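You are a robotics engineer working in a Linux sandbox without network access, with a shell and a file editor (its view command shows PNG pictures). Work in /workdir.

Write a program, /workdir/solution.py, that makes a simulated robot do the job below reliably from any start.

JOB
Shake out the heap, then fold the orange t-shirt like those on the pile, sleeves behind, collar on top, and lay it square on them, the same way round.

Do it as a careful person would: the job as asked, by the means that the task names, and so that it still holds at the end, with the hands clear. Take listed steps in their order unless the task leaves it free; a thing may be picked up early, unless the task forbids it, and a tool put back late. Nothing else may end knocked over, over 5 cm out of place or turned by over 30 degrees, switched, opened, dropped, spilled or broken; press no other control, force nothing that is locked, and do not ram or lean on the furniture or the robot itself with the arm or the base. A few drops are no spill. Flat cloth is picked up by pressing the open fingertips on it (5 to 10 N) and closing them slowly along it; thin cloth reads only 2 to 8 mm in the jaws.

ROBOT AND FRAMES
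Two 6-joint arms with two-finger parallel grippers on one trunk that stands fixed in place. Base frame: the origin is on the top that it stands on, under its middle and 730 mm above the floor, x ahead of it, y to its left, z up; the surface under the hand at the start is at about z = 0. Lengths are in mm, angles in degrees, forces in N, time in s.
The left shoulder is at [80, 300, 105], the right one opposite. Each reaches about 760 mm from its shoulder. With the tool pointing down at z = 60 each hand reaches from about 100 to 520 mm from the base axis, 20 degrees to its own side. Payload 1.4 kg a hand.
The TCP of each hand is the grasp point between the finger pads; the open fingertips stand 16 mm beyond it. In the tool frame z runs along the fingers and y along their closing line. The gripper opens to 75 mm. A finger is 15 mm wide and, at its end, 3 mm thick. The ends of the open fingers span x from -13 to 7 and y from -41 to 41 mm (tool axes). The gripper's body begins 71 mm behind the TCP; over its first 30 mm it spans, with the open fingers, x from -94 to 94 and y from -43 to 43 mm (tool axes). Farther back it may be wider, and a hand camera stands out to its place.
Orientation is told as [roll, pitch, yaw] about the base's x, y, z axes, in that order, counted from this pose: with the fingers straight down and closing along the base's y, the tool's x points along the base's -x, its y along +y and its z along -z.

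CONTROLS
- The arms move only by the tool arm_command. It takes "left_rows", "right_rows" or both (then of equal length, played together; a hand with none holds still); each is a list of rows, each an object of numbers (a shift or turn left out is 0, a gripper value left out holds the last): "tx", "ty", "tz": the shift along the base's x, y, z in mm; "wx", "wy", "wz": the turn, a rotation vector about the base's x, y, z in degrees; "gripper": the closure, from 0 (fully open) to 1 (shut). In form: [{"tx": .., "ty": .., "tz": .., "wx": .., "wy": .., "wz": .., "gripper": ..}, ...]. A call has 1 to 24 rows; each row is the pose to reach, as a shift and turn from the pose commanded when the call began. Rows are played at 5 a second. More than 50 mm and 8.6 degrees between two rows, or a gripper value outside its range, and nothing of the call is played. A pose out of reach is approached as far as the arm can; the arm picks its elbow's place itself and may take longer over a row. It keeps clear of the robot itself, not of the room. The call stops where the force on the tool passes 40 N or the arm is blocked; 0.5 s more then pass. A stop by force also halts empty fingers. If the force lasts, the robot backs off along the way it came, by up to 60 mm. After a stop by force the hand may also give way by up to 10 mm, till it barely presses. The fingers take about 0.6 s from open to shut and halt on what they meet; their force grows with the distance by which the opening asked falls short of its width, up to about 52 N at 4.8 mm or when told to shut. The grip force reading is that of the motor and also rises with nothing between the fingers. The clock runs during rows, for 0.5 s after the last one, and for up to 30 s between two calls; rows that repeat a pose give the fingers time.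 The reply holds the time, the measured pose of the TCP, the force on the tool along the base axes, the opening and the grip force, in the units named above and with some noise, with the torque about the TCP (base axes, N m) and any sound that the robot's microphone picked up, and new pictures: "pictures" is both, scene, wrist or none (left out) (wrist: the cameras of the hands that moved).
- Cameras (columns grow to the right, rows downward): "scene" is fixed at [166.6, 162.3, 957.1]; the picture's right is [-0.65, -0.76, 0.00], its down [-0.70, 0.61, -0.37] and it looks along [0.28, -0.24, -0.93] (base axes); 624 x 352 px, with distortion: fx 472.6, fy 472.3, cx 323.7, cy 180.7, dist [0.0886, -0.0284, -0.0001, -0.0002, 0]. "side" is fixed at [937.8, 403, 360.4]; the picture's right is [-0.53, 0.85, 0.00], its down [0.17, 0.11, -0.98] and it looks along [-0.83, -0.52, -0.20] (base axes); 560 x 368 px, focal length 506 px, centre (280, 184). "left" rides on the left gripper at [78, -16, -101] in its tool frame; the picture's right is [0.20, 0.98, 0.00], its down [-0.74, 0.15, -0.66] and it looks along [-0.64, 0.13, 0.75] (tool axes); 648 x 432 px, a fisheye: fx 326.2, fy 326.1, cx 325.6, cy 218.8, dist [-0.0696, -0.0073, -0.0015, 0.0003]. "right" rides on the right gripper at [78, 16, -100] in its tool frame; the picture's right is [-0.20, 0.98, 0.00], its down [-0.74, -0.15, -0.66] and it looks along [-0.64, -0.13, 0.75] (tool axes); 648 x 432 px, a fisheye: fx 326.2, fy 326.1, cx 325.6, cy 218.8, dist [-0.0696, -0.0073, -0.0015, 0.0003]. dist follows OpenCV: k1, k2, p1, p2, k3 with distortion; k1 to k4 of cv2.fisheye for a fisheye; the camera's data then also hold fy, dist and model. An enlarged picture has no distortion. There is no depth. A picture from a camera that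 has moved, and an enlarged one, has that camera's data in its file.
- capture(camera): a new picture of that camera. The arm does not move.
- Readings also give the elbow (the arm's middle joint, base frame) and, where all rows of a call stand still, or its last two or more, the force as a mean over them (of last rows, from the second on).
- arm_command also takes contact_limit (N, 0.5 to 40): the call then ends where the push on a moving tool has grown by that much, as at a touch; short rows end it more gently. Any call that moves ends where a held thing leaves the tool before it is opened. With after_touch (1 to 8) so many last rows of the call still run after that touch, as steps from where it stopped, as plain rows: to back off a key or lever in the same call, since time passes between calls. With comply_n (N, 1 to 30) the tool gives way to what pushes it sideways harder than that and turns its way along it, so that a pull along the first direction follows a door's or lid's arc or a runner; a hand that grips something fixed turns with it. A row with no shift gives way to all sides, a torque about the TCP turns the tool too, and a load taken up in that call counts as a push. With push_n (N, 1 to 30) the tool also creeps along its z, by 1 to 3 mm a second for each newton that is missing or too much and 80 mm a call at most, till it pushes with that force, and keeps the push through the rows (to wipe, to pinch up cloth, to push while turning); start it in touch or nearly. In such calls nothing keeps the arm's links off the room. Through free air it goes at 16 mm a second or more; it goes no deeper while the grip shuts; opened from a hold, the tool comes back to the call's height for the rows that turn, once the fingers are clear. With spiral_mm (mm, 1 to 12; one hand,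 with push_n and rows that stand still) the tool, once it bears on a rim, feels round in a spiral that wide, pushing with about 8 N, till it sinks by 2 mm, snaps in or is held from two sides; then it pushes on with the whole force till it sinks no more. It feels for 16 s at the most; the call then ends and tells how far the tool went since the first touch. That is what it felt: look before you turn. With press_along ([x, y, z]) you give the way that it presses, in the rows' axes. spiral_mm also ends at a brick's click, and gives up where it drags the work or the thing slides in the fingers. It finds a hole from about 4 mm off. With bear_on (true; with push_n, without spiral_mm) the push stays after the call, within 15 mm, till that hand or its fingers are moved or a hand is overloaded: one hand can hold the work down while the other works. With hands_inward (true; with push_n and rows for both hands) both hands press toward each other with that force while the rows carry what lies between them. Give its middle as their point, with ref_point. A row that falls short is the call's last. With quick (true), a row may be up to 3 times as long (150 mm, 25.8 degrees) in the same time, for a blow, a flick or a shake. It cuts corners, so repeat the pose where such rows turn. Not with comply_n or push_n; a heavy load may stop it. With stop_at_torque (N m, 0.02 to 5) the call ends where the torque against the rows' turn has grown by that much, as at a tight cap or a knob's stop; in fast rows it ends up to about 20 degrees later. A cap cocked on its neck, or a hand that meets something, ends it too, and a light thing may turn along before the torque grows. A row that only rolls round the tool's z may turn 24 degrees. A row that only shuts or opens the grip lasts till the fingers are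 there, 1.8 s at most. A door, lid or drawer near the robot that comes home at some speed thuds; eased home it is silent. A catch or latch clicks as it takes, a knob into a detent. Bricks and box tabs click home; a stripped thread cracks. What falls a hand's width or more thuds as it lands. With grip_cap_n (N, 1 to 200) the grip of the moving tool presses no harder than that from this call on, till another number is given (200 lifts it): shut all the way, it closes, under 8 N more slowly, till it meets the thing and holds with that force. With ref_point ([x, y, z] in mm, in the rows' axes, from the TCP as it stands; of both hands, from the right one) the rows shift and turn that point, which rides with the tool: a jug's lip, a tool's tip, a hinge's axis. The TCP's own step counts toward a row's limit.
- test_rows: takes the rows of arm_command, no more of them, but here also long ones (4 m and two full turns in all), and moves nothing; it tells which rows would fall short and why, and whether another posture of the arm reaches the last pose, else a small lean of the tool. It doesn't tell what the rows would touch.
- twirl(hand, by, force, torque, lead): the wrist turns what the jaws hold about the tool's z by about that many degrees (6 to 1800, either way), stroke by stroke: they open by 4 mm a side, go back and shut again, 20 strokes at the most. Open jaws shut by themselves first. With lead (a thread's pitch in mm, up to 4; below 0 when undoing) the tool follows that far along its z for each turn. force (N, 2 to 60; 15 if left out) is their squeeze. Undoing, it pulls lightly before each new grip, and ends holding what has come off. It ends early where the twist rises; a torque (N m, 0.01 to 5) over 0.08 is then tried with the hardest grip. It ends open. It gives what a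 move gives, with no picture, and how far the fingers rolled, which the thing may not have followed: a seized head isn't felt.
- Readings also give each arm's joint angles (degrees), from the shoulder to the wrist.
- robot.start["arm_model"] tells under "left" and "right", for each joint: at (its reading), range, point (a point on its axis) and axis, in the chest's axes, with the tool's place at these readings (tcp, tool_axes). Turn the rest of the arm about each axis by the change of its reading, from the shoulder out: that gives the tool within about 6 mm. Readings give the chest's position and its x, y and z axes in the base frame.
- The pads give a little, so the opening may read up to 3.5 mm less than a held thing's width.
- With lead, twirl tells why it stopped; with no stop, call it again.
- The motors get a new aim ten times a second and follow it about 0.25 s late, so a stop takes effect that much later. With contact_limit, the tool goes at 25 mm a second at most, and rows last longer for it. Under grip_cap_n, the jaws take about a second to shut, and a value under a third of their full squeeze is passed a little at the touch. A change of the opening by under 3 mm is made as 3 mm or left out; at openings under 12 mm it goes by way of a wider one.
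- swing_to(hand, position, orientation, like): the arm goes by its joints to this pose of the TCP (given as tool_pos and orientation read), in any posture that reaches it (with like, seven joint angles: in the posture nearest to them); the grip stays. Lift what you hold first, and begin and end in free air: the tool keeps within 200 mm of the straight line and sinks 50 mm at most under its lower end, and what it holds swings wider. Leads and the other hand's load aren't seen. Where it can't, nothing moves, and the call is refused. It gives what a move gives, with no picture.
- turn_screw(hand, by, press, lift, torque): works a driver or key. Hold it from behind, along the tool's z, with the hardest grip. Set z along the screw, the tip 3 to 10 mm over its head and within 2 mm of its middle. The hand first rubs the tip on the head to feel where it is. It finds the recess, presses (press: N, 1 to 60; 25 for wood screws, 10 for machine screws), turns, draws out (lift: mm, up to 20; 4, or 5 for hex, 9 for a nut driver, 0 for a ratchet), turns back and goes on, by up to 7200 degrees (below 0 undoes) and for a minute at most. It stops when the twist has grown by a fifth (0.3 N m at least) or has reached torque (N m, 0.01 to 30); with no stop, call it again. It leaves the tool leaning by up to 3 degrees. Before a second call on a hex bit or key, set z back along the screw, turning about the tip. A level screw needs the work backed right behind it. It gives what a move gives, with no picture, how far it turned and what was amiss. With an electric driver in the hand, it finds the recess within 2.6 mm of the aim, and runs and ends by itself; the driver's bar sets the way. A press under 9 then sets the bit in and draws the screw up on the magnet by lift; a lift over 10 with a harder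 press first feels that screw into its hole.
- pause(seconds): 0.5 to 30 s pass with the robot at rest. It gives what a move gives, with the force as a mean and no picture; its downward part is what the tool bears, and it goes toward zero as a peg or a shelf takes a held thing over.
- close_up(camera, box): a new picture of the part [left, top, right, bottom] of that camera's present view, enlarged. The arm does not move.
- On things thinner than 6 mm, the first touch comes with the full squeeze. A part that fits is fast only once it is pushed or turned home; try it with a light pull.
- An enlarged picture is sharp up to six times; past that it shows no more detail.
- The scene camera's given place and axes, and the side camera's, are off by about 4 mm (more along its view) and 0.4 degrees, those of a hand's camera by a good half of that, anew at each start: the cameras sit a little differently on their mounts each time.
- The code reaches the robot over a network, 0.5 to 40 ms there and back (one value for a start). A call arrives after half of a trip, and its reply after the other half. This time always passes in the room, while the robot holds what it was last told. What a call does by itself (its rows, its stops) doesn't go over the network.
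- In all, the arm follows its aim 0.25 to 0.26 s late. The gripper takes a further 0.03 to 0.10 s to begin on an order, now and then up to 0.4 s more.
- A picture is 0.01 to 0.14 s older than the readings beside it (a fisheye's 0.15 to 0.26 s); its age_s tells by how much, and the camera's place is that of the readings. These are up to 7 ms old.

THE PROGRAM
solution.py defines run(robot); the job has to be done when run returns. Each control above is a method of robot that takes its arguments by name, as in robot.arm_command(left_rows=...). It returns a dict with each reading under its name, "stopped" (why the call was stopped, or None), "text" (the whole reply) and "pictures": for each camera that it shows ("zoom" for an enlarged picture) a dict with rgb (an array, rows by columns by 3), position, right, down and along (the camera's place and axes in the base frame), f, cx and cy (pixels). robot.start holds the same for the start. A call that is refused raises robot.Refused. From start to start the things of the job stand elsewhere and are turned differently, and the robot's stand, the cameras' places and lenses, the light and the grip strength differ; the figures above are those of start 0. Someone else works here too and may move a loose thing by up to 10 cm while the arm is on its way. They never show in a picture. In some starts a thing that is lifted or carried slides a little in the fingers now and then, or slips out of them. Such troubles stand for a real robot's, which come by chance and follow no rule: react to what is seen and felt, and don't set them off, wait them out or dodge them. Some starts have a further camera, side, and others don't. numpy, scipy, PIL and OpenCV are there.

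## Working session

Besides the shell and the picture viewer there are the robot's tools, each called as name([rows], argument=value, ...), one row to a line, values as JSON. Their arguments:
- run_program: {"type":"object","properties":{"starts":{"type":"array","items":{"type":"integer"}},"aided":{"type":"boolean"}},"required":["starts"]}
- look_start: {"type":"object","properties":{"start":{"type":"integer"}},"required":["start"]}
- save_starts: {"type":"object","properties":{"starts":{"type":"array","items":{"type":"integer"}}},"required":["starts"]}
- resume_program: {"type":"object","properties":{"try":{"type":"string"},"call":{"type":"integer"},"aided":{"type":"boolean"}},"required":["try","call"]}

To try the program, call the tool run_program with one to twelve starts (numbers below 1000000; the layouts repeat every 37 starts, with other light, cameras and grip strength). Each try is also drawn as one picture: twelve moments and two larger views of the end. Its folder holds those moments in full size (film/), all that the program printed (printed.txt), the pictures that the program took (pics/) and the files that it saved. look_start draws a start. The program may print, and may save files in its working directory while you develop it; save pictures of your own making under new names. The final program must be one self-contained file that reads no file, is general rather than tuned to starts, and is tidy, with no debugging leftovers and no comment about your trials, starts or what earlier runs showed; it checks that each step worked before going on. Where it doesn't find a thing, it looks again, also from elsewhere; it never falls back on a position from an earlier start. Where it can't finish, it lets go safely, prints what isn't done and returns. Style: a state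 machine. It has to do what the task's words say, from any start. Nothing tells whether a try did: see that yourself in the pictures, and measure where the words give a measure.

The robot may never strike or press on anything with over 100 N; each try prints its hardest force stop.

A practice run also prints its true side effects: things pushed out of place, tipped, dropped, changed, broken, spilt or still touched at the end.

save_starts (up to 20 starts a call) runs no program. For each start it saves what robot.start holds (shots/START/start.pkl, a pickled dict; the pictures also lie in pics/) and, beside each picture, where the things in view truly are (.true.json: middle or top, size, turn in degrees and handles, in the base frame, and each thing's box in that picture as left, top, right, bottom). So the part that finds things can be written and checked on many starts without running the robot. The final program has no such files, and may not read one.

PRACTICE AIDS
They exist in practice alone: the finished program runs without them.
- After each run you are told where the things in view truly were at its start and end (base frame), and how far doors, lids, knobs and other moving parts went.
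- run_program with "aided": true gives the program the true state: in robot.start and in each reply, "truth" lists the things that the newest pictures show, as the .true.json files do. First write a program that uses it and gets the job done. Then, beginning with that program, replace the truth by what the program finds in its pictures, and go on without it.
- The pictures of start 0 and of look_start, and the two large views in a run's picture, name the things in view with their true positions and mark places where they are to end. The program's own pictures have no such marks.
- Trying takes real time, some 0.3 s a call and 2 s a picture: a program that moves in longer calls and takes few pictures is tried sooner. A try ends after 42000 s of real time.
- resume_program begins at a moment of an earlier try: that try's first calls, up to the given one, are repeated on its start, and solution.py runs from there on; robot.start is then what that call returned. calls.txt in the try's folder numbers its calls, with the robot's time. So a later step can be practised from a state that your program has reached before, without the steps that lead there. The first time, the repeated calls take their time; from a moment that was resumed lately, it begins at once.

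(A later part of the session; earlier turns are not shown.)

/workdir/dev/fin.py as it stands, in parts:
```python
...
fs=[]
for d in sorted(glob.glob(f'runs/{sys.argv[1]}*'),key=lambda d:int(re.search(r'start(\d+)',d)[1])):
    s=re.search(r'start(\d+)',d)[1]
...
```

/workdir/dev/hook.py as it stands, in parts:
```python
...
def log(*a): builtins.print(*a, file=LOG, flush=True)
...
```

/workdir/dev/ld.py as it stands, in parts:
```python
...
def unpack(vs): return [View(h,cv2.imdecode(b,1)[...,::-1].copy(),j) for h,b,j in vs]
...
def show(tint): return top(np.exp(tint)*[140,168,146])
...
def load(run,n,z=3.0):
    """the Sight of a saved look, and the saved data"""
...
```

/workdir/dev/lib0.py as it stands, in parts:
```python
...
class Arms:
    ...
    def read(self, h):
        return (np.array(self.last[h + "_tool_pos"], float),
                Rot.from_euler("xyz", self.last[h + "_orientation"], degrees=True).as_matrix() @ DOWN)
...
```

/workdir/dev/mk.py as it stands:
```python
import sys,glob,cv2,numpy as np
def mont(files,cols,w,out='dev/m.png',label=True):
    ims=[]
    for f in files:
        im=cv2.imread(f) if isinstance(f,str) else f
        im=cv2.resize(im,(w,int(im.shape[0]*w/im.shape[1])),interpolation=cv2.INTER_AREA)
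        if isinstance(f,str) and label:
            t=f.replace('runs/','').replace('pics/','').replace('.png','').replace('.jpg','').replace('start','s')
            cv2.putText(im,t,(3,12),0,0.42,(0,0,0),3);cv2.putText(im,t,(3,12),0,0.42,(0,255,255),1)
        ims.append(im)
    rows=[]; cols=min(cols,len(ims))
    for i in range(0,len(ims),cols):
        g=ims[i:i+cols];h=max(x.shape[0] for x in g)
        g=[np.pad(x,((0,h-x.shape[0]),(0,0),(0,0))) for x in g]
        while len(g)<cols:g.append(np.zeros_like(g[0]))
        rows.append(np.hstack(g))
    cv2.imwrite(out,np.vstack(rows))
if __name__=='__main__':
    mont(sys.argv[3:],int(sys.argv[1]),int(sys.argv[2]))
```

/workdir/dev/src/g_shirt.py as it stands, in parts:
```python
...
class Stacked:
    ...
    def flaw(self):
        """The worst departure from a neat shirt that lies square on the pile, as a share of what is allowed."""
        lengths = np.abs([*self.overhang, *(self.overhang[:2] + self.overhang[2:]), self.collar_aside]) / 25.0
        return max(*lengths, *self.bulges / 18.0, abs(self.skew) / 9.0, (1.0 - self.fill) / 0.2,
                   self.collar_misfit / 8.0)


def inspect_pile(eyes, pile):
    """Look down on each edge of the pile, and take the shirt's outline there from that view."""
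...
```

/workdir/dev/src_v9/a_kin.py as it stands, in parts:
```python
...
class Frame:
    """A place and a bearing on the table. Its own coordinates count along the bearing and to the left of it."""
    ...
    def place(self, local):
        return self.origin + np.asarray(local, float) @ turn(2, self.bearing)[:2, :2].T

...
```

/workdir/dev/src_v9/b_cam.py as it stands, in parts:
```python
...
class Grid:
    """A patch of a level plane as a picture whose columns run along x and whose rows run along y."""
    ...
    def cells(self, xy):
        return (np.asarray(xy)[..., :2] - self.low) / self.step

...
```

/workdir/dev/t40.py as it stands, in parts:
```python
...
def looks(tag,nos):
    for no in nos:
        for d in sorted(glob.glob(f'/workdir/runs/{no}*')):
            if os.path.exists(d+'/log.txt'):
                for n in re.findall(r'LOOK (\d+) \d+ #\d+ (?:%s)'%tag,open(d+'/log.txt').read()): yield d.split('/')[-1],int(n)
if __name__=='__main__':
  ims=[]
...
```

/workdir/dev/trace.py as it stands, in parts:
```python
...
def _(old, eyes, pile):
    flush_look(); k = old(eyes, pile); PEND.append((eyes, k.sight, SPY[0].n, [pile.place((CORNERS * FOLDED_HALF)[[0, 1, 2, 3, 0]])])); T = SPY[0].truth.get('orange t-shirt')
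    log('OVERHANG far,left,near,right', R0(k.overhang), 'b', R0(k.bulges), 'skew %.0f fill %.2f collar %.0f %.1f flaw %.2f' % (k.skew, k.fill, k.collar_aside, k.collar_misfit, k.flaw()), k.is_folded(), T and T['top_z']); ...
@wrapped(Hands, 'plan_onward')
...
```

View /workdir/dev/m.png

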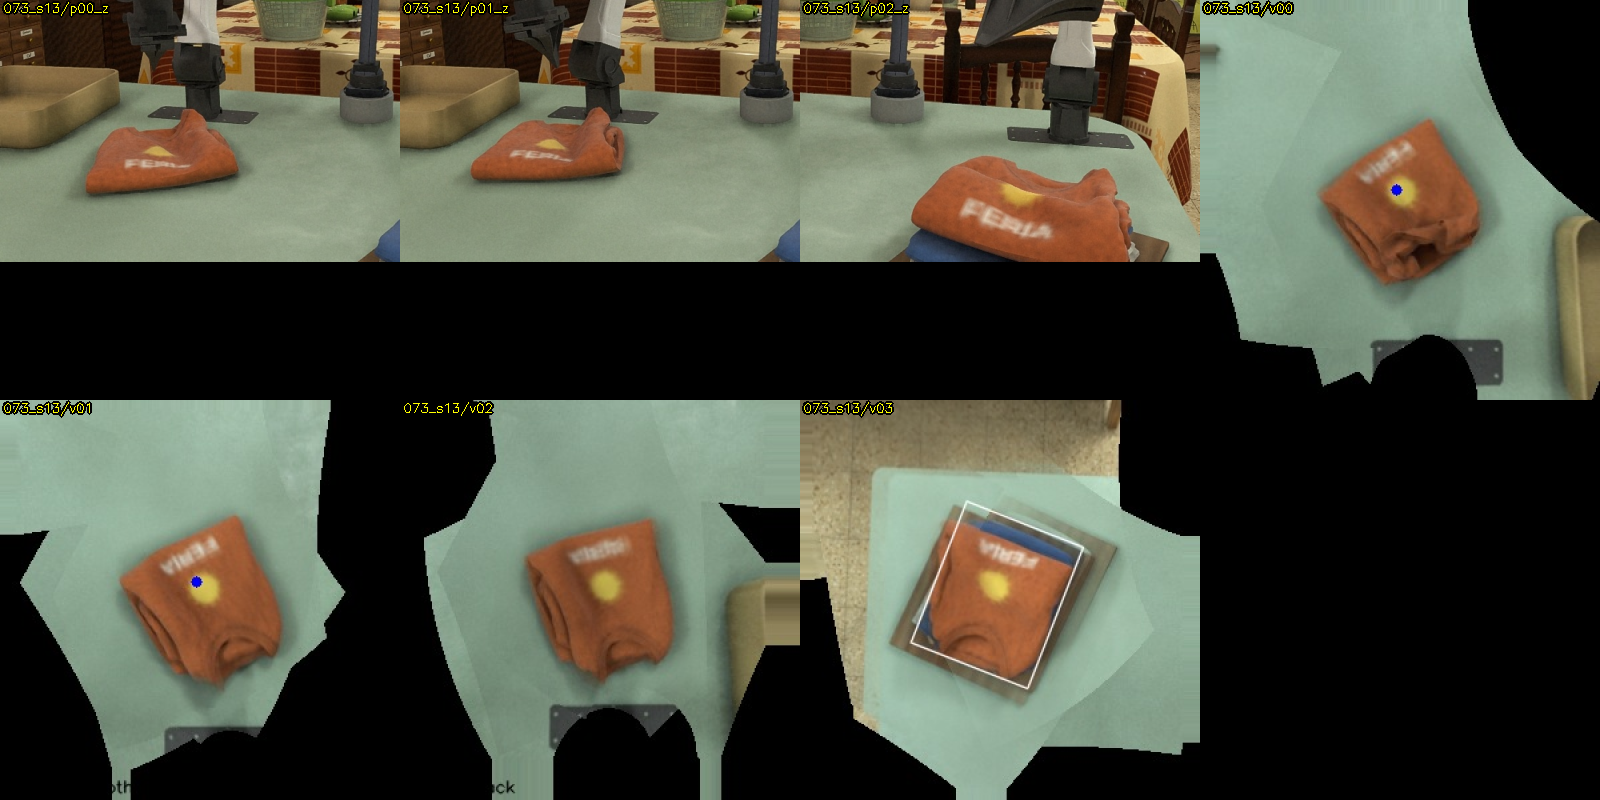

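```bash
cd /workdir; grep -H OVER runs/05[1-6]*/log.txt runs/049*/log.txt | cut -c1-200; sed -n '/^class Mosaic/,/^class Table/p' dev/src/d_look.py; grep -n "def is_orange" -A22 dev/src/*.py | cut -d- -f3-; grep -n "def look_down" -B32 -A18 dev/src/d_look.py | cut -d- -f2-
```

```text
runs/051_start13/log.txt:OVERHANG far,left,near,right [19, 23, 10, 13] b [1, 8, 3, 4] skew -4 fill 0.87 collar -7 4.9 flaw 1.44 True 92.0
runs/052_start13/log.txt:OVERHANG far,left,near,right [18, 23, 11, 13] b [1, 7, 3, 3] skew -5 fill 0.86 collar -7 5.0 flaw 1.42 True 92.0
runs/052_start13/log.txt:OVERHANG far,left,near,right [18, 20, 11, 12] b [1, 14, 3, 5] skew -4 fill 0.85 collar -7 5.4 flaw 1.29 True 94.0
runs/052_start13/log.txt:OVERHANG far,left,near,right [19, 20, 10, 12] b [1, 11, 2, 6] skew -5 fill 0.85 collar -6 5.9 flaw 1.29 True 94.0
runs/053_start13/log.txt:OVERHANG far,left,near,right [19, 23, 11, 14] b [1, 7, 3, 3] skew -4 fill 0.87 collar -5 5.0 flaw 1.46 True 92.0
runs/053_start13/log.txt:OVERHANG far,left,near,right [18, 18, 10, 12] b [1, 5, 3, 4] skew -4 fill 0.87 collar -3 5.8 flaw 1.20 True 93.0
runs/053_start13/log.txt:OVERHANG far,left,near,right [18, 8, 10, 12] b [1, 8, 4, 7] skew -3 fill 0.86 collar 2 6.4 flaw 1.10 True 95.0
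runs/054_start13/log.txt:OVERHANG far,left,near,right [-10, 47, -12, -24] b [13, 13, 5, 3] skew 5 fill 0.73 collar -20 4.3 flaw 1.87 True 109.0
runs/055_start13/log.txt:OVERHANG far,left,near,right [3, 14, -25, 13] b [3, 7, 14, 3] skew 5 fill 0.81 collar -26 3.9 flaw 1.08 True 93.0
runs/056_start13/log.txt:OVERHANG far,left,near,right [-2, 10, 17, 6] b [2, 7, 6, 1] skew 0 fill 0.87 collar -9 4.0 flaw 0.68 True 93.0
runs/049_start13/log.txt:OVERHANG far,left,near,right [17, 24, 11, 9] b [1, 3, 4, 2] skew -3 fill 0.90 collar -4 5.7 flaw 1.33 True 94.0
runs/049_start13/log.txt:OVERHANG far,left,near,right [18, 15, 8, 11] b [1, 2, 4, 2] skew -2 fill 0.91 collar -3 5.9 flaw 1.03 True 93.0
runs/049_start13/log.txt:OVERHANG far,left,near,right [17, 11, 6, 10] b [1, 3, 5, 5] skew -2 fill 0.86 collar 6 7.1 flaw 0.93 True 98.0
class Mosaic:
    """Several views laid on one level patch. Colours are tints: logarithms relative to the table's colour."""

    def __init__(self, eyes, views, grid, z):
        self.grid = grid
        pictures, self.details = map(np.array, zip(*(grid.picture(eyes.rig, view, z) for view in views)))
        self.tints = np.log(pictures + 4.0) - np.array([eyes.table_colour[v.hand] for v in views])[:, None, None]
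        self.seen = self.details.max(0) > 0.1
        weights = self.details ** 6 + 1e-20
        self.tint = (self.tints * weights[..., None]).sum(0) / weights.sum(0)[..., None]

    def share(self, test):
        return (test(self.tints) * self.details ** 2).sum(0) / ((self.details ** 2).sum(0) + 1e-9) * self.seen

    def mask(self, test):
        """Where all good views agree on the colour; this leaves out what a raised thing only hides."""
        return (test(self.tints) | (self.details < 0.55 * self.details.max(0))).all(0) & self.seen


class Eyes:
    """Chooses where to look from, and takes the views."""

    def __init__(self, rig):
        self.rig, self.table_colour = rig, {}
        self.postures = rig.random.uniform([-130, -45, 35, -50, 18, -110], [160, 70, 150, 83, 162, 110], (45000, 6))
        arm = rig.arms["left"]
        balls, (origins, axes) = arm.balls(self.postures), rig.cameras["left"].place(arm, self.postures)
        high = ((balls[:, FROM_ELBOW, 2] - BALL_RADII[FROM_ELBOW]).min(1) > 175) & (origins[:, 2] > 330) & (axes[:, 2, 2] < -0.3)
        beside_mast = (np.hypot(np.maximum(balls[..., 0], 0.0), balls[..., 1]) - BALL_RADII).min(1)
        clear = (own_gap(balls) > 50) & (beside_mast > 100) & (outreach(self.postures) > 55)
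        self.postures = self.postures[high & clear & (balls[..., 1].min(1) > -100)]

    def survey(self, hand, jitter=0.0):
        postures = np.clip(SURVEY + self.rig.random.uniform(-jitter, jitter, SURVEY.shape), JOINT_LOW, JOINT_HIGH)
        return [self.rig.photograph(hand, q) for q in postures]

    def learn_colours(self, views):
        grid = Grid([[0.0, -180.0], [260.0, 180.0]], 0.0, 6.0)
        for hand in HANDS:
            pictures = [grid.picture(self.rig, view, 0.0) for view in views if view.hand == hand]
            colours = np.log(np.concatenate([rgb[detail > 0] for rgb, detail in pictures]) + 4.0)
            self.table_colour[hand] = np.median(colours - colours[:, 1:2], 0) + np.median(colours[:, 1])

    def prospects(self, points):
        """For each hand and posture and each point: the size of a pixel there, and the slope of the line of sight."""
        sizes, slopes = [], []
        for hand in HANDS:
            origins, _, margins = sighting(self.rig, hand, {hand: self.postures, OTHER[hand]: PARK}, points)
            away = points - origins[:, None]
            size = norm(away) ** 2 / -away[..., 2] / self.rig.cameras[hand].focal[0]
            sizes.append(np.where(margins > 8, size, 30.0))
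            slopes.append(away[..., :2] / -away[..., 2:])
        return np.concatenate(sizes), np.concatenate(slopes)

    def photograph(self, prospect):
        hand, posture = divmod(int(prospect), len(self.postures))
        return self.rig.photograph(HANDS[hand], self.postures[posture])

    def look(self, points, count, z=0.0):
        """Views that show edges of any direction at these points sharply, and not from behind."""
        sizes, slopes = self.prospects(at_height(points, z))
        behind = np.maximum(slopes @ heading(np.arange(0.0, 360.0, 90.0)).T, 0.0)
        blurs, chosen = (2.0 * sizes[..., None] + 8.0 * behind).reshape(len(sizes), -1), [0] * count
        for i in list(range(count)) * 2:
            others = blurs[chosen[:i] + chosen[i + 1:]].min(0, initial=60.0)
            chosen[i] = np.minimum(blurs, others).sum(1).argmin()
        return [self.photograph(prospect) for prospect in sorted(set(chosen))]

    def look_down(self, edge, outward, z):
        """A view from straight over an edge, in which what stands out shows alike at every height."""
        sizes, slopes = self.prospects(at_height(np.vstack([edge + shift * outward for shift in (-50.0, 50.0)]), z))
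        return self.photograph((sizes.mean(1) + 8.0 * np.abs(slopes.mean(1) @ outward + 0.05)).argmin())


# ---------------------------------------------------------------- the table

PILE_TOP = 50.0


class Table:
dev/src/d_look.py:25:def is_orange(tint):
    return (redness(tint) > 0.46) & (blueness(tint) < -0.1)


def is_blue(tint):
    return blueness(tint) - redness(tint) > 0.3


def disc(radius):
    return cv2.getStructuringElement(cv2.MORPH_ELLIPSE, (2 * radius + 1,) * 2)


def opened(mask, radius):
    return cv2.morphologyEx(mask.astype(np.uint8), cv2.MORPH_OPEN, disc(radius)) > 0


def closed(mask, radius):
    return cv2.morphologyEx(mask.astype(np.uint8), cv2.MORPH_CLOSE, disc(radius)) > 0


def depth_in(mask, step):
    """Distance from a mask's border, positive inside."""
    inner, outer = (cv2.distanceTransform(m.astype(np.uint8), cv2.DIST_L2, 5) for m in (mask, ~mask))
    def learn_colours(self, views):
        grid = Grid([[0.0, -180.0], [260.0, 180.0]], 0.0, 6.0)
        for hand in HANDS:
            pictures = [grid.picture(self.rig, view, 0.0) for view in views if view.hand == hand]
            colours = np.log(np.concatenate([rgb[detail > 0] for rgb, detail in pictures]) + 4.0)
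            self.table_colour[hand] = np.median(colours - colours[:, 1:2], 0) + np.median(colours[:, 1])

    def prospects(self, points):
        """For each hand and posture and each point: the size of a pixel there, and the slope of the line of sight."""
        sizes, slopes = [], []
        for hand in HANDS:
            origins, _, margins = sighting(self.rig, hand, {hand: self.postures, OTHER[hand]: PARK}, points)
            away = points - origins[:, None]
            size = norm(away) ** 2 / -away[..., 2] / self.rig.cameras[hand].focal[0]
            sizes.append(np.where(margins > 8, size, 30.0))
            slopes.append(away[..., :2] / -away[..., 2:])
        return np.concatenate(sizes), np.concatenate(slopes)

    def photograph(self, prospect):
        hand, posture = divmod(int(prospect), len(self.postures))
        return self.rig.photograph(HANDS[hand], self.postures[posture])

    def look(self, points, count, z=0.0):
        """Views that show edges of any direction at these points sharply, and not from behind."""
        sizes, slopes = self.prospects(at_height(points, z))
        behind = np.maximum(slopes @ heading(np.arange(0.0, 360.0, 90.0)).T, 0.0)
        blurs, chosen = (2.0 * sizes[..., None] + 8.0 * behind).reshape(len(sizes), -1), [0] * count
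        for i in list(range(count)) * 2:
            others = blurs[chosen[:i] + chosen[i + 1:]].min(0, initial=60.0)
            chosen[i] = np.minimum(blurs, others).sum(1).argmin()
        return [self.photograph(prospect) for prospect in sorted(set(chosen))]

119:    def look_down(self, edge, outward, z):
        """A view from straight over an edge, in which what stands out shows alike at every height."""
        sizes, slopes = self.prospects(at_height(np.vstack([edge + shift * outward for shift in (-50.0, 50.0)]), z))
        return self.photograph((sizes.mean(1) + 8.0 * np.abs(slopes.mean(1) @ outward + 0.05)).argmin())


# ---------------------------------------------------------------- the table

PILE_TOP = 50.0


class Table:
    """Where the table is free for the shirt, and how high a hand has to stay elsewhere."""

    def __init__(self):
        self.grid = Grid([[-620.0, -980.0], [900.0, 980.0]], 0.0, 6.0)
        self.bare = np.zeros(self.grid.shape, bool)
        self.heights, self.awkward_lanes = None, []
        self.inland = self.clearance = self.room = None     # distances from the edge, from things, and from anything
```

```bash
cd /workdir; cat > dev/t41.py <<'E'
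exec(open('/workdir/dev/t40.py').read().split("if __name__")[0])
def landings(nos):
    for no in nos:
        for d in sorted(glob.glob(f'/workdir/runs/{no}*'),key=lambda d:int(re.search(r'start(\d+)',d)[1])):
            if not os.path.exists(d+'/log.txt'): continue
            pile=Frame(np.array([474.,202.]),-23.); over=None
            for l in open(d+'/log.txt'):
                if m:=re.match(r'PILE \[(-?\d+), (-?\d+)\] (\S+)',l): pile=Frame(np.array([float(m[1]),float(m[2])]),float(m[3]))
                if l.startswith('OVERH'): over=l
                if over and (m:=re.match(r'LOOK (\d+)',l)): yield d.split('/')[-1],int(m[1]),pile,over.split()[-1]; over=None
def stacked(run,n,pile):
    s,D=load(run,n,58.); e=D['eyes']; V=iter(unpack(D['views'])); e.look_down=lambda *a:next(V); return inspect_pile(e,pile),D
def upright_pic(tint,grid,pile,half=150):
    g=Grid([0.,0.],half,1.); c=grid.cells(pile.place(g.points)).astype('f4'); return show(cv2.remap(tint.astype('f4'),c[...,0],c[...,1],cv2.INTER_CUBIC))
def sheet(ims,cols):
    ims=ims+[0*ims[0]]*(-len(ims)%cols); cv2.imwrite('/workdir/dev/m.png',np.vstack([np.hstack(ims[i:i+cols]) for i in range(0,len(ims),cols)]))
def label(im,*t):
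    for i,x in enumerate(t): cv2.putText(im,x,(2,12+13*i),0,.42,(0,0,0),3,16); cv2.putText(im,x,(2,12+13*i),0,.42,(255,255,255),1,16)
    return im
if __name__=='__main__':
  ims=[]; seen=set()
  for run,n,pile,top_z in landings(sys.argv[1:]):
    if run in seen: continue
    seen.add(run); k,D=stacked(run,n,pile); m=k.sight.mosaic; i=m.details[:,k.sight.mask].mean(1).argmax()
    ims.append(label(upright_pic(m.tints[i],m.grid,pile,135),f'{run} {n} z{top_z}','flaw %.2f'%k.flaw()))
  sheet(ims,6)
E
python3 dev/t41.py 045 049 051 054 055 056 073 066
```

```text
(no output)
```

View /workdir/dev/m.png

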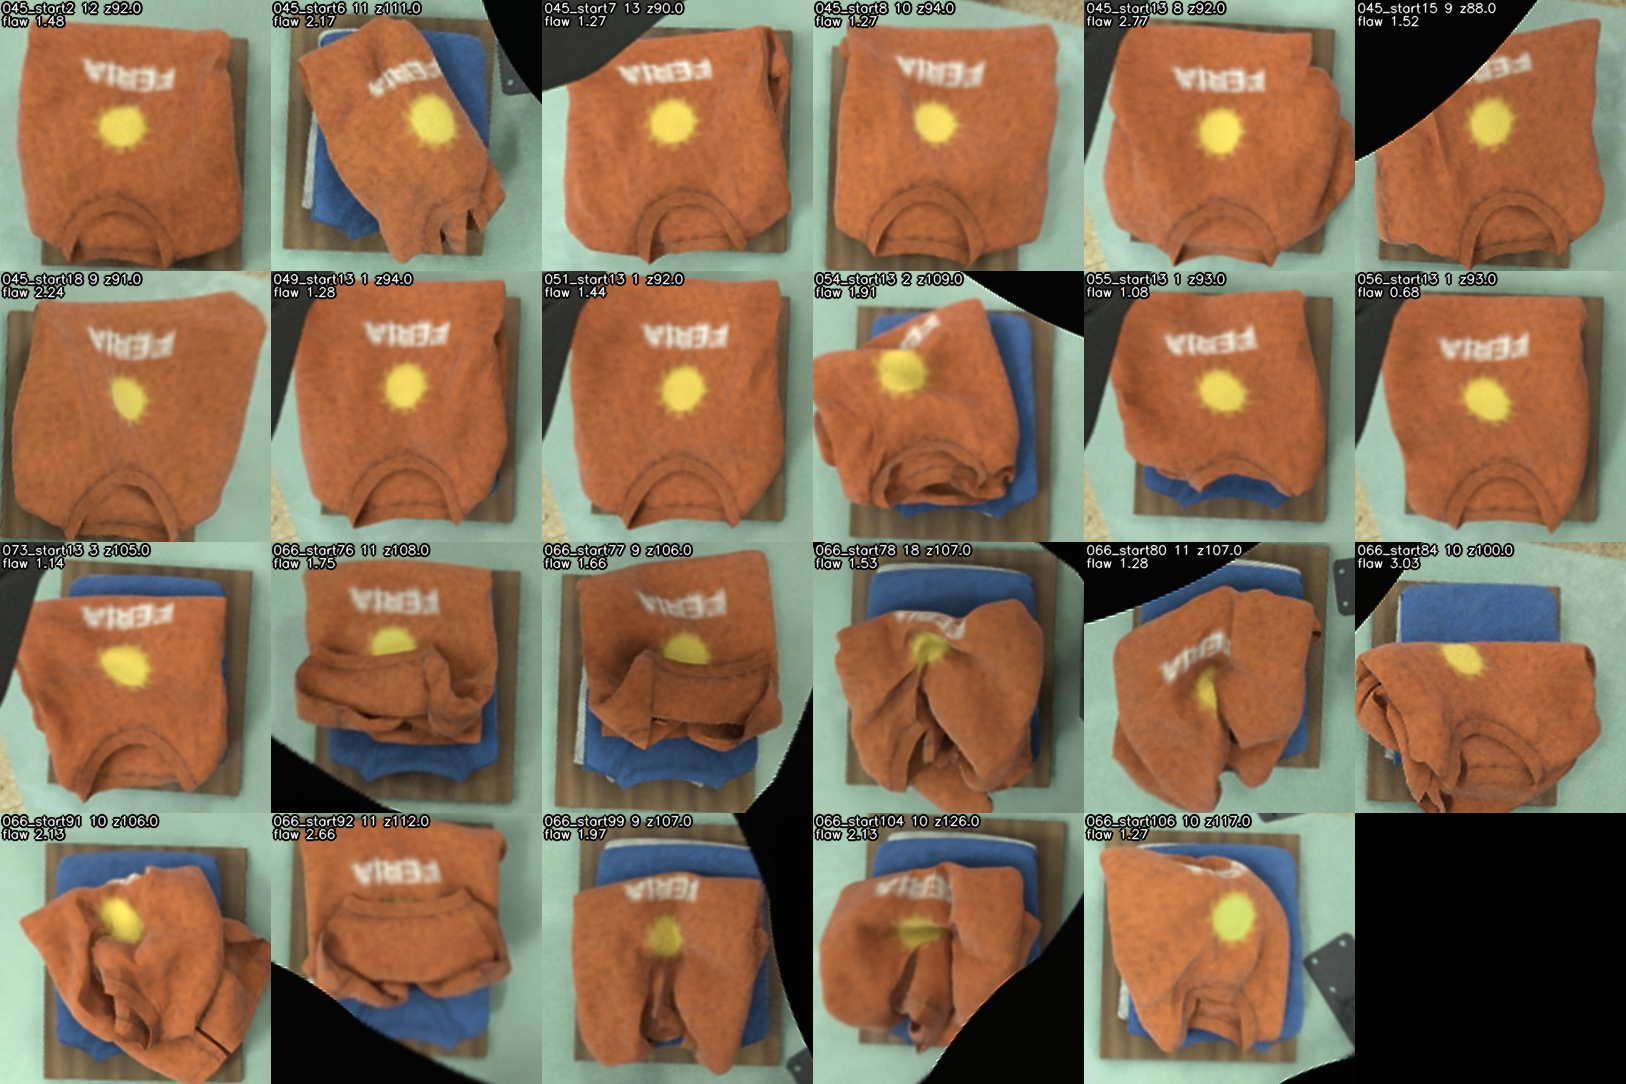

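```bash
cd /workdir; for s in 2 7 8 13 15 18; do echo == $s; grep -E "^(BODY|PACKET|OVER)" runs/045_start$s/log.txt | tail -3 | cut -c1-170; done; sed -n 1,31p dev/src_v7/h_fold.py; sed -n '/def plan_carry/,/^def plan_f/p' dev/src_v7/h_fold.py; grep -n "def plan_lift" -A12 runs/051_start13/solution.py | tail -14| cut -c1-260; tail -5 runs/051_start13/solution.py | cut -c1-200; grep "NOTE sides" runs/0[45]*/log.txt; grep -n "def fold_line\|HALF_STRIP" -A2 dev/src_v7/g_shirt.py | head -20
```

```text
== 2
PACKET [329, -206] 201.3 [185, 198] fill 0.92
OVERHANG far,left,near,right [0, 25, 22, 12] b [1, 3, 6, 4] skew -1 fill 0.87 collar 10 4.6 flaw 1.50 True 92.0
OVERHANG far,left,near,right [-1, 29, -31, 42] b [1, 6, 10, 6] skew 2 fill 0.82 collar 16 2.1 flaw 2.84 False 112.0
== 7
PACKET [324, -225] 189.8 [195, 204] fill 0.82
OVERHANG far,left,near,right [0, 13, 17, 19] b [7, 1, 5, 3] skew 1 fill 0.88 collar -7 5.8 flaw 1.28 True 90.0
OVERHANG far,left,near,right [-4, 25, -5, 21] b [5, 6, 8, 5] skew -0 fill 0.82 collar -1 5.0 flaw 1.85 False 113.0
== 8
OVERHANG far,left,near,right [0, 21, 13, 10] b [1, 3, 7, 3] skew -1 fill 0.90 collar 18 4.3 flaw 1.25 True 94.0
OVERHANG far,left,near,right [8, 21, 13, 13] b [4, 2, 11, 3] skew -2 fill 0.87 collar 24 1.7 flaw 1.36 True 95.0
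OVERHANG far,left,near,right [7, 17, -5, 29] b [7, 7, 10, 6] skew 7 fill 0.75 collar 5 3.3 flaw 1.83 False 112.0
== 13
PACKET [361, -222] 216.8 [182, 206] fill 0.92
OVERHANG far,left,near,right [-1, 24, 23, 46] b [3, 4, 3, 9] skew -2 fill 0.80 collar 13 6.3 flaw 2.80 False 92.0
OVERHANG far,left,near,right [-8, 23, -12, 45] b [1, 6, 19, 17] skew -3 fill 0.77 collar -0 5.6 flaw 2.74 False 104.0
== 15
PACKET [344, -191] 186.2 [192, 197] fill 0.90
OVERHANG far,left,near,right [-8, 26, 20, 12] b [9, 4, 11, 2] skew 0 fill 0.84 collar -30 4.2 flaw 1.53 True 88.0
OVERHANG far,left,near,right [-16, 30, 2, 22] b [6, 7, 25, 3] skew 2 fill 0.79 collar -5 3.2 flaw 2.08 False 94.0
== 18
PACKET [322, -193] 181.0 [190, 204] fill 0.91
OVERHANG far,left,near,right [-5, 29, 23, 27] b [6, 2, 4, 6] skew 1 fill 0.85 collar 21 4.8 flaw 2.24 False 91.0
OVERHANG far,left,near,right [2, 19, -2, 38] b [6, 3, 10, 10] skew 3 fill 0.78 collar 6 3.8 flaw 2.26 False 109.0
# ---------------------------------------------------------------- folding

def arc(start, end, height):
    phase = np.linspace(0.0, np.pi, 9)
    share = 0.35 * (1.0 - np.cos(phase)) + 0.3 * phase / np.pi
    return between([start, end], share) + np.outer(height * np.sin(phase), UP)


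def next_tuck(body):
    """The point to fold in next, in the body's frame: both sides at the hem, then the sleeves."""
    for stretch, side in itertools.product(((42.0, 50.0), (ARMPIT, np.inf)), (1, -1)):
        tip = body.outermost(side, *stretch)
        if side * tip[1] > HALF_STRIP + 32.0:
            return tip
    return None


def plan_tuck(hands, body, tip):
    """A plan to turn a point of the edge over the fold line. The strip tapers, as its ends widen when they hang."""
    side, beyond = np.sign(tip[1]), tip[0] - WAIST
    inward, line, strokes = -side * heading(body.frame.bearing + 90.0), HALF_WAIST - TAPER * abs(beyond), []
    for inset in np.arange(10.0, 60.0, 8.0) + 4.0 * min(hands.misses, 2):
        start, radius = body.frame.place(tip) + inset * inward, abs(tip[1]) - inset - line
        end = body.frame.place([tip[0] - 2.0 * TAPER * radius * np.sign(beyond), side * (line - radius + 2.0)])
        if hands.table.grid.sample(hands.table.room, start - 20.0 * inward) > -4.0:
            stroke = Stroke(arc(at_height(start, 2.0), at_height(end, 15.0), max(0.8 * radius, 15.0)), angle(inward),
                            opening=40.0, wipe=at_height(20.0 * inward, 0.0))
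            strokes += [replace(stroke, leeway=30.0, slant=np.linspace(15.0 * (not hands.misses), -25.0, 9)), stroke]
    return hands.plan_either(*strokes[:4])


def plan_carry(hands, packet, pile):
    """A plan for both hands to take the packet by the ends of its fold and lay it on the pile."""
    sides = [packet.frame.ahead(HOLD_BACK).turned(deg) for deg in (-90.0, 90.0)]
    inset = 12.0 + 4.0 * min(hands.misses, 2)
    points = at_height([side.place([packet.sight.reach(side, [0.0])[0] - inset, 0.0]) for side in sides], 3.0)
    raised = upright(Frame(points.mean(0)[:2], packet.frame.bearing), RAISING, 3.0)
    for leeway, run in itertools.product((15.0, 45.0), HANGING - np.array([0.0, 35.0, 60.0])):
        laid = upright(pile.ahead(104.0 - HOLD_BACK), np.maximum(LAYING, -run), PILE_TOP)
        way = np.vstack([raised, np.linspace(raised[-1], laid[0], 4)[1:-1], laid])
        facings = np.interp(np.arange(len(way)), [5, 8], [facing_of(points), pile.bearing])
        strokes = abreast(points, way, facings, norm(points[0] - points[1]), toe_in=90.0, slant=10.0, leeway=leeway,
                          opening=50.0)
        for stroke in strokes.values():
            stroke.wipe = at_height(-24.0 * heading(stroke.across[-1]), 0.0)
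        if plan := hands.plan(strokes):
            return plan
    return None


def plan_ferry(hands, packet, pile):
1808:def plan_lift(hands, packet, pile, along=48., inset=20., opening=54., slant=6., press=8.):
1809-    sides = [packet.frame.ahead(packet.length - along).turned(deg) for deg in (-90.0, 90.0)]
1810-    points = at_height([side.place([packet.sight.reach(side, [0.0])[0] - inset, 0.0]) for side in sides], 3.0); k = (packet.length - along + 5) / HANGING
1811-    raised = upright(Frame(points.mean(0)[:2], packet.frame.bearing + 180), k * RAISING, 3.0)
1812-    for leeway in (15.0, 45.0):
1813-        laid = upright(pile.turned(180.).ahead(packet.length / 2 - along), k * LAYING, PILE_TOP)
1814-        way = np.vstack([raised, np.linspace(raised[-1], laid[0], 4)[1:-1], laid])
1815-        facings = np.interp(np.arange(len(way)), [5, 8], [facing_of(points), pile.bearing])
1816-        strokes = abreast(points, way, facings, norm(points[0] - points[1]), toe_in=90.0, slant=slant, leeway=leeway, opening=opening, press=press)
1817-        for stroke in strokes.values(): stroke.wipe = at_height(-24.0 * heading(stroke.across[-1]), 0.0)
1818-        if plan := hands.plan(strokes): return plan
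1819-def plan_one(hands, packet, pile, inset=10., across=0., end=104., low=16., slant=0., **manner):
1820-    hand, plans = 'left', []
    if robot.start['time_s'] < 1: return Job(robot).run()
    j = job_of(robot, (474, 202, -23)); p = packet_of(j, Frame(np.array([345., -209.]), 213.2))
    film(robot, j, plan_carry2(j.hands, p, j.pile.ahead(20.)), [6, 8, 11, 14, 16], CARRYING, 11)
    k = check(robot, j)
STATE = b'c-ri}37l2cz300~Bx!Toj_r-+J~f&c`-#Rl+-MYJC<;OWA|jJaGS3tR6vaHKOahk3P?XH`JcGy#g^W(=s4)iLM@<~N)o!0@^ND>Q@4oeZ=j^l3UVHDghci{3;kSODItrZH!}|WGwfEY4J$1#>`>qtxHm#~b<$oAGY(T}h@<C&(B7eG~bkN|6D&y}*jU84o
runs/049_start13/log.txt:NOTE sides [110, 112, 115, 117, 118] [100, 102, 99, 102, 89]
runs/049_start13/log.txt:NOTE sides [106, 107, 108, 107, 105] [102, 104, 99, 100, 88]
runs/049_start13/log.txt:NOTE sides [104, 102, 98, 99, 101] [102, 100, 90, 87, 81]
runs/051_start13/log.txt:NOTE sides [90, 100, 107, 115, 117] [102, 101, 104, 107, 98]
runs/052_start13/log.txt:NOTE sides [90, 100, 107, 113, 117] [102, 101, 104, 107, 100]
runs/052_start13/log.txt:NOTE sides [88, 96, 89, 109, 114] [102, 99, 99, 106, 95]
runs/052_start13/log.txt:NOTE sides [88, 97, 100, 110, 114] [102, 99, 95, 105, 93]
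runs/053_start13/log.txt:NOTE sides [90, 101, 108, 115, 117] [102, 102, 104, 108, 100]
runs/053_start13/log.txt:NOTE sides [91, 101, 106, 112, 112] [102, 100, 97, 104, 91]
runs/053_start13/log.txt:NOTE sides [89, 94, 87, 95, 102] [102, 98, 94, 101, 87]
runs/054_start13/log.txt:NOTE sides [45, 138, 130, 117, 94] [46, 54, 65, 69, 65]
runs/055_start13/log.txt:NOTE sides [108, 101, 87, 79, 57] [88, 97, 104, 106, 100]
runs/056_start13/log.txt:NOTE sides [102, 99, 93, 87, 83] [95, 94, 99, 99, 94]
runs/057_start13/log.txt:NOTE sides [3, 132, 143, 139, 135] [76, 96, 102, 102, 84]
24:HALF_STRIP, HALF_WAIST, TAPER = 80.0, 91.0, 0.075
25-HEM_END = Pattern(mirrored([[0, 0], [0, HALF_WIDTH - 3], [130, HALF_WIDTH]])[::-1], 20.0)
26-COLLAR_END = Pattern(mirrored([[0, 0], [2, 30], [13, 53], [-1, 78]]))
--
157:        excess = edges - np.where(edges > (HALF_WIDTH + HALF_STRIP) / 2, HALF_WIDTH, HALF_STRIP)
158-        origin = frame.place([hem, (excess[0] - excess[1]) / 2])
159-        frame = Frame(origin, angle(collar.origin - origin))
```

```bash
cd /workdir; grep -n "^HALF_STRIP" runs/04[0-9]*start13/solution.py | cut -c1-200; grep -vE "^  #|^LOOK" runs/046_start13/log.txt | cut -c1-200; python3 dev/mk.py 5 320 runs/046_start13/*.jpg
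```

```text
runs/045_start13/solution.py:1089:HALF_STRIP, HALF_WAIST, TAPER = 80.0, 91.0, 0.075
runs/046_start13/solution.py:1098:HALF_STRIP, HALF_WAIST, TAPER = 69.0, 77.0, 0.06
runs/047_start13/solution.py:1098:HALF_STRIP, HALF_WAIST, TAPER = 69.0, 77.0, 0.06
runs/047_start13/solution.py:1783:HALF_STRIP = 84.
runs/048_start13/solution.py:1098:HALF_STRIP, HALF_WAIST, TAPER = 69.0, 77.0, 0.06
runs/048_start13/solution.py:1783:HALF_STRIP = 84.
runs/049_start13/solution.py:1098:HALF_STRIP, HALF_WAIST, TAPER = 69.0, 77.0, 0.06
runs/049_start13/solution.py:1783:HALF_STRIP = 84.
BODY [226, -303] 33 len 397 k 4.6 [152, 151, 150, 148, 147, 158, 167] [149, 154, 156, 157, 170, 219, 179]
BODY [226, -303] 33 len 396 k 4.6 [152, 151, 150, 148, 147, 157, 166] [149, 154, 156, 158, 167, 219, 179]
PINCH [('r', (-15, 0, 0), (-15, 0, 0), 0.9)]
BODY [226, -303] 33 len 395 k 3.4 [68, 72, 75, 80, 109, 142, 154] [150, 155, 157, 157, 171, 218, 178]
PINCH [('r', (-15, 0, 0), (-15, 10, 0), 0.8)]
BODY [225, -301] 33 len 391 k 4.2 [66, 72, 75, 78, 108, 138, 158] [65, 72, 77, 95, 189, 186, 152]
PINCH [('r', (0, -10, 0), (0, -10, 0), 1.0)]
BODY [224, -306] 34 len 394 k 4.3 [65, 71, 74, 73, 75, 78, 74] [65, 71, 77, 97, 189, 185, 149]
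PINCH [('r', (0, -10, 0), (0, 0, 0), 0.6)]
BODY [224, -304] 33 len 391 k 5.3 [64, 71, 75, 76, 80, 82, 77] [64, 72, 77, 80, 81, 76, 77]
STATE fold_sides -> FOLD_IN_HALF call 54 t 269 real 257 cpu 0.3
BODY [224, -304] 33 len 391 k 5.2 [64, 71, 75, 76, 80, 83, 77] [64, 72, 77, 80, 80, 76, 77]
PINCH [('r', (15, 10, 0), (15, 20, 0), 2.2), ('l', (0, -30, 0), (0, -10, -15), 3.9)]
STATE fold_in_half -> STACK call 59 t 285 real 367 cpu 0.7
NOTE packet at call 59
PACKET [361, -204] 217.8 [174, 179] fill 0.68
PINCH [('l', (0, 0, 0), (0, -20, 15), 4.0), ('r', (0, 0, 0), (0, -20, 15), 4.1)]
WIDTHS [6.1, 4.8]
OVERHANG far,left,near,right [11, 15, -1, 18] b [4, 2, 2, 3] skew 2 fill 0.83 collar -4 7.5 flaw 1.32 True 105.0
LACKS [[0, 0], [4, -2], [-26, 0], [-30, 0]] ([[-60, -18, 57], [-54, 56, 56], [5, 41, 61], [-22, -32, 58]], [-108, 3])
```

View /workdir/dev/m.png

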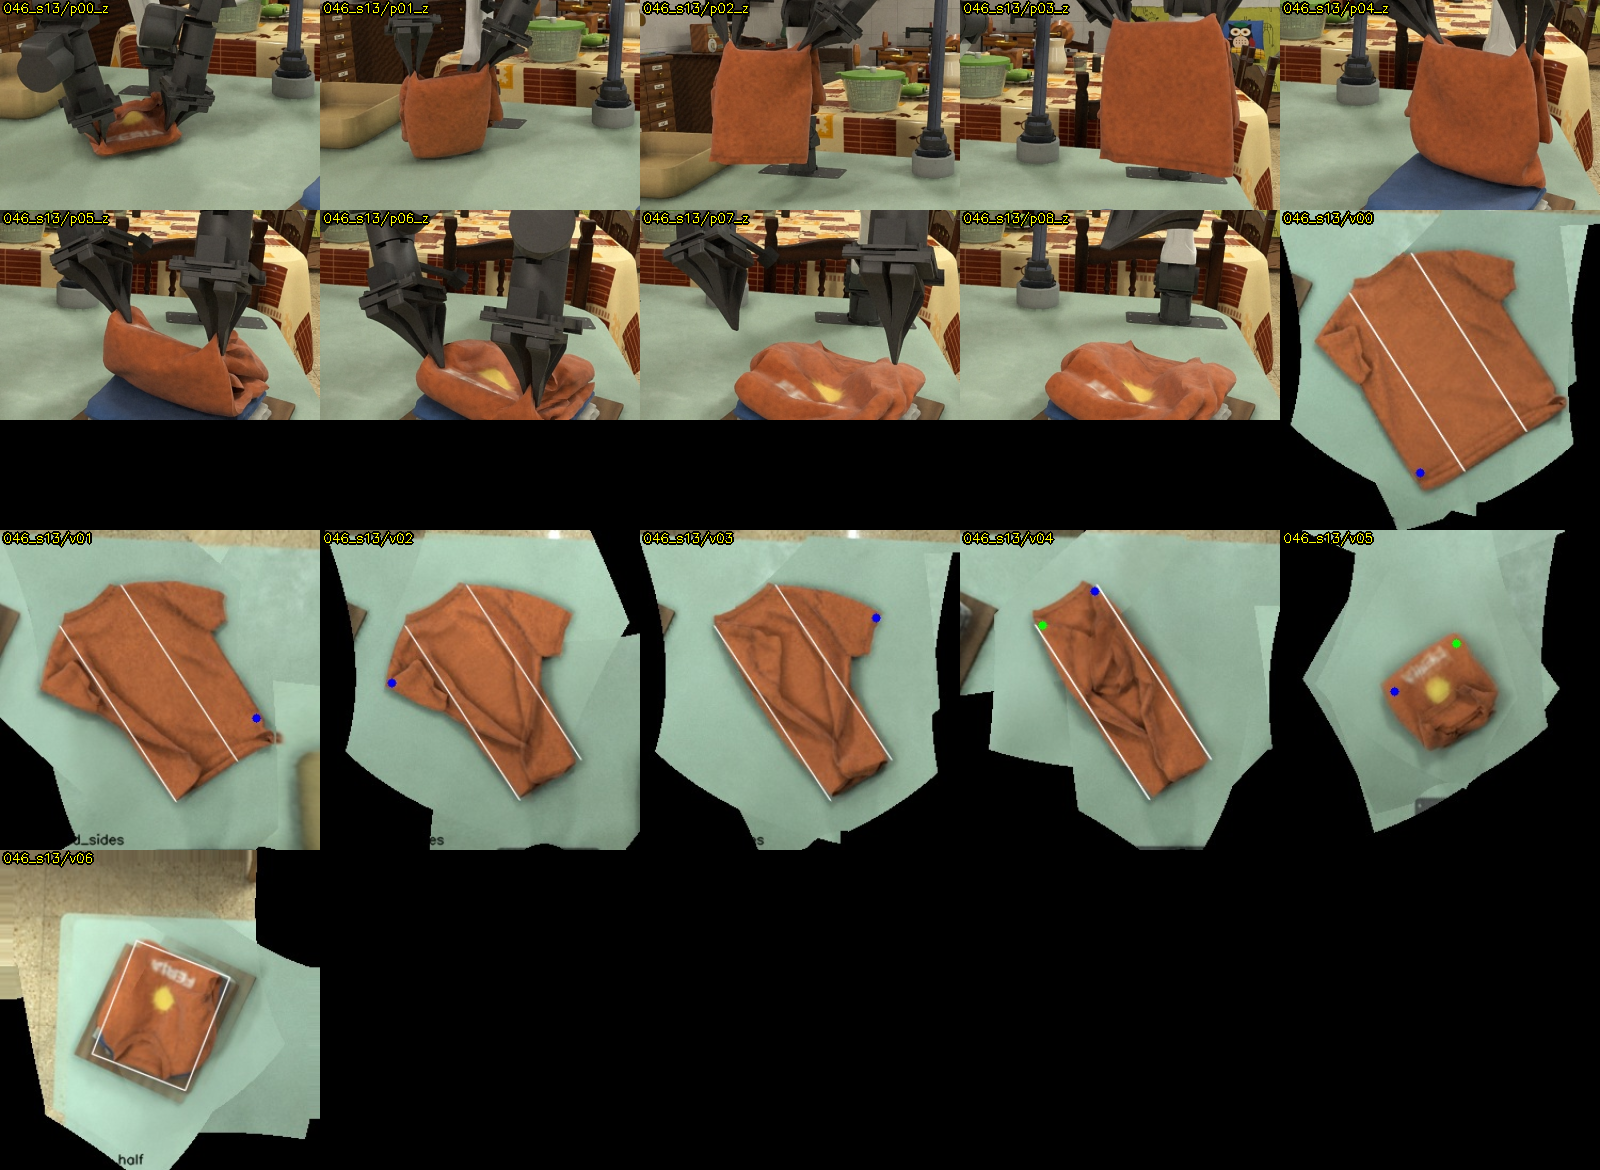

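```bash
cd /workdir; for n in 055 056 057 058 059 060 061 062 063 064 065; do echo "=== $n"; awk '/^def main\(robot\):$/{p=1} p' runs/${n}_start13/solution.py | grep -v "^STATE\|^def main\|time_s" | cut -c1-260 | tail -3; grep -E "^(OVER|NOTE sides|PACKET)" runs/${n}_start13/log.txt | cut -c1-150; done; python3 dev/mk.py 7 230 runs/055_start13/p*.jpg runs/056_start13/p*.jpg runs/064_start13/p*.jpg runs/065_start13/p*.jpg
```

```text
=== 055
    j = job_of(robot, (474, 202, -23)); p = packet_of(j, Frame(np.array([345., -209.]), 213.2))
    film(robot, j, plan_tray(j.hands, p, j.pile, 108.), [6, 11, 13], CARRYING, 11); check(robot, j)
PACKET [348, -213] 212.3 [238, 201] fill 0.90
OVERHANG far,left,near,right [3, 14, -25, 13] b [3, 7, 14, 3] skew 5 fill 0.81 collar -26 3.9 flaw 1.08 True 93.0
NOTE sides [108, 101, 87, 79, 57] [88, 97, 104, 106, 100]
=== 056
    j = job_of(robot, (474, 202, -23)); p = packet_of(j, Frame(np.array([345., -209.]), 213.2))
    film(robot, j, plan_tray(j.hands, p, j.pile, 140.), [6, 10, 12], CARRYING); check(robot, j)
PACKET [348, -213] 212.3 [237, 202] fill 0.90
OVERHANG far,left,near,right [-2, 10, 17, 6] b [2, 7, 6, 1] skew 0 fill 0.87 collar -9 4.0 flaw 0.68 True 93.0
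NOTE sides [102, 99, 93, 87, 83] [95, 94, 99, 99, 94]
=== 057
    j = job_of(robot, (474, 202, -23)); p = packet_of(j, Frame(np.array([345., -209.]), 213.2))
    film(robot, j, plan_side(j.hands, p, j.pile, 'right', -1, 125.), [5, 8, 12, 15, 17], CARRYING, 12); check(robot, j)
PACKET [348, -213] 212.4 [238, 202] fill 0.90
OVERHANG far,left,near,right [-28, 52, -16, 10] b [9, 6, 10, 3] skew -1 fill 0.80 collar -12 5.6 flaw 2.46 False 103.0
NOTE sides [3, 132, 143, 139, 135] [76, 96, 102, 102, 84]
=== 058
    j = job_of(robot, (474, 202, -23)); p = packet_of(j, Frame(np.array([345., -209.]), 213.2)); g = Frame(np.array([380., -120.]), 20.)
    film(robot, j, plan_mid(j.hands, p, g, 'right', 115., smooths=True), [5, 7, 11, 13], CARRYING); packet_of(j, g.ahead(110).turned(180.)); zoom(robot, at_height(g.origin, 0.))
PACKET [348, -213] 212.3 [238, 201] fill 0.90
PACKET [466, -92] 202.6 [222, 171] fill 0.68
=== 059
    j = job_of(robot, (474, 202, -23)); p = packet_of(j, Frame(np.array([345., -209.]), 213.2)); g = Frame(np.array([380., -120.]), 20.)
    film(robot, j, plan_mid(j.hands, p, g, 'right', 95., across=0., smooths=True), [5, 7, 11, 13], CARRYING); packet_of(j, g.ahead(110).turned(180.)); zoom(robot, at_height(g.origin, 0.))
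PACKET [348, -213] 212.3 [238, 201] fill 0.90
PACKET [464, -89] 199.7 [215, 189] fill 0.77
=== 060
    j = job_of(robot, (474, 202, -23)); p = packet_of(j, Frame(np.array([345., -209.]), 213.2)); g = Frame(np.array([380., -120.]), 20.)
    film(robot, j, plan_mid(j.hands, p, g, 'right', **V), [11, 13], CARRYING); packet_of(j, g.ahead(110).turned(180.))
V = dict(hang=68., opening=60., tilt=35., back=90., high=160., smooths=True)
PACKET [347, -213] 212.5 [237, 202] fill 0.90
PACKET [478, -77] 204.9 [212, 198] fill 0.84
=== 061
    film(robot, j, plan_mid(j.hands, p, g, 'right', **V), [11, 13], CARRYING); packet_of(j, g.ahead(110).turned(180.))
V = dict(hang=68., opening=60., tilt=35., back=90., high=160., smooths=True)
V = dict(hang=100., opening=52., tilt=40., back=60., high=130., smooths=True)
PACKET [347, -213] 212.5 [237, 202] fill 0.90
PACKET [407, -86] 226.5 [228, 190] fill 0.82
=== 062
V = dict(hang=68., opening=60., tilt=35., back=90., high=160., smooths=True)
V = dict(hang=100., opening=52., tilt=40., back=60., high=130., smooths=True)
V = dict(hang=100., opening=75., tilt=40., back=60., high=135., smooths=True)
PACKET [348, -213] 212.3 [238, 201] fill 0.90
PACKET [442, -97] 198.0 [188, 191] fill 0.69
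=== 063
V = dict(hang=100., opening=52., tilt=40., back=60., high=130., smooths=True)
V = dict(hang=100., opening=75., tilt=40., back=60., high=135., smooths=True)
V = dict(hang=128., opening=75., tilt=15., back=0., high=120., smooths=True)
PACKET [348, -213] 212.3 [237, 201] fill 0.90
PACKET [435, -102] 198.0 [170, 189] fill 0.81
=== 064
    j = job_of(robot, (474, 202, -23)); p = packet_of(j, Frame(np.array([377., -199.]), 214.3))
    film(robot, j, plan_tray(j.hands, p, j.pile, 105., 205.), [7, 11, 13], CARRYING); check(robot, j)
PACKET [381, -203] 213.5 [196, 196] fill 0.85
OVERHANG far,left,near,right [-4, 15, -7, 2] b [3, 4, 12, 3] skew 3 fill 0.82 collar -19 5.3 flaw 0.88 True 92.0
NOTE sides [108, 106, 105, 91, 77] [79, 87, 93, 93, 83]
=== 065
    j = job_of(robot, (474, 202, -23)); p = packet_of(j, Frame(np.array([345., -209.]), 213.2))
    film(robot, j, plan_tray(j.hands, p, j.pile, 120., 237., slant=22.), [7, 11, 13], CARRYING); check(robot, j)
PACKET [348, -213] 212.3 [238, 201] fill 0.90
OVERHANG far,left,near,right [6, 17, 5, 8] b [5, 13, 7, 2] skew 3 fill 0.80 collar -5 3.9 flaw 1.02 True 91.0
NOTE sides [111, 103, 87, 79, 74] [81, 97, 102, 101, 93]
```

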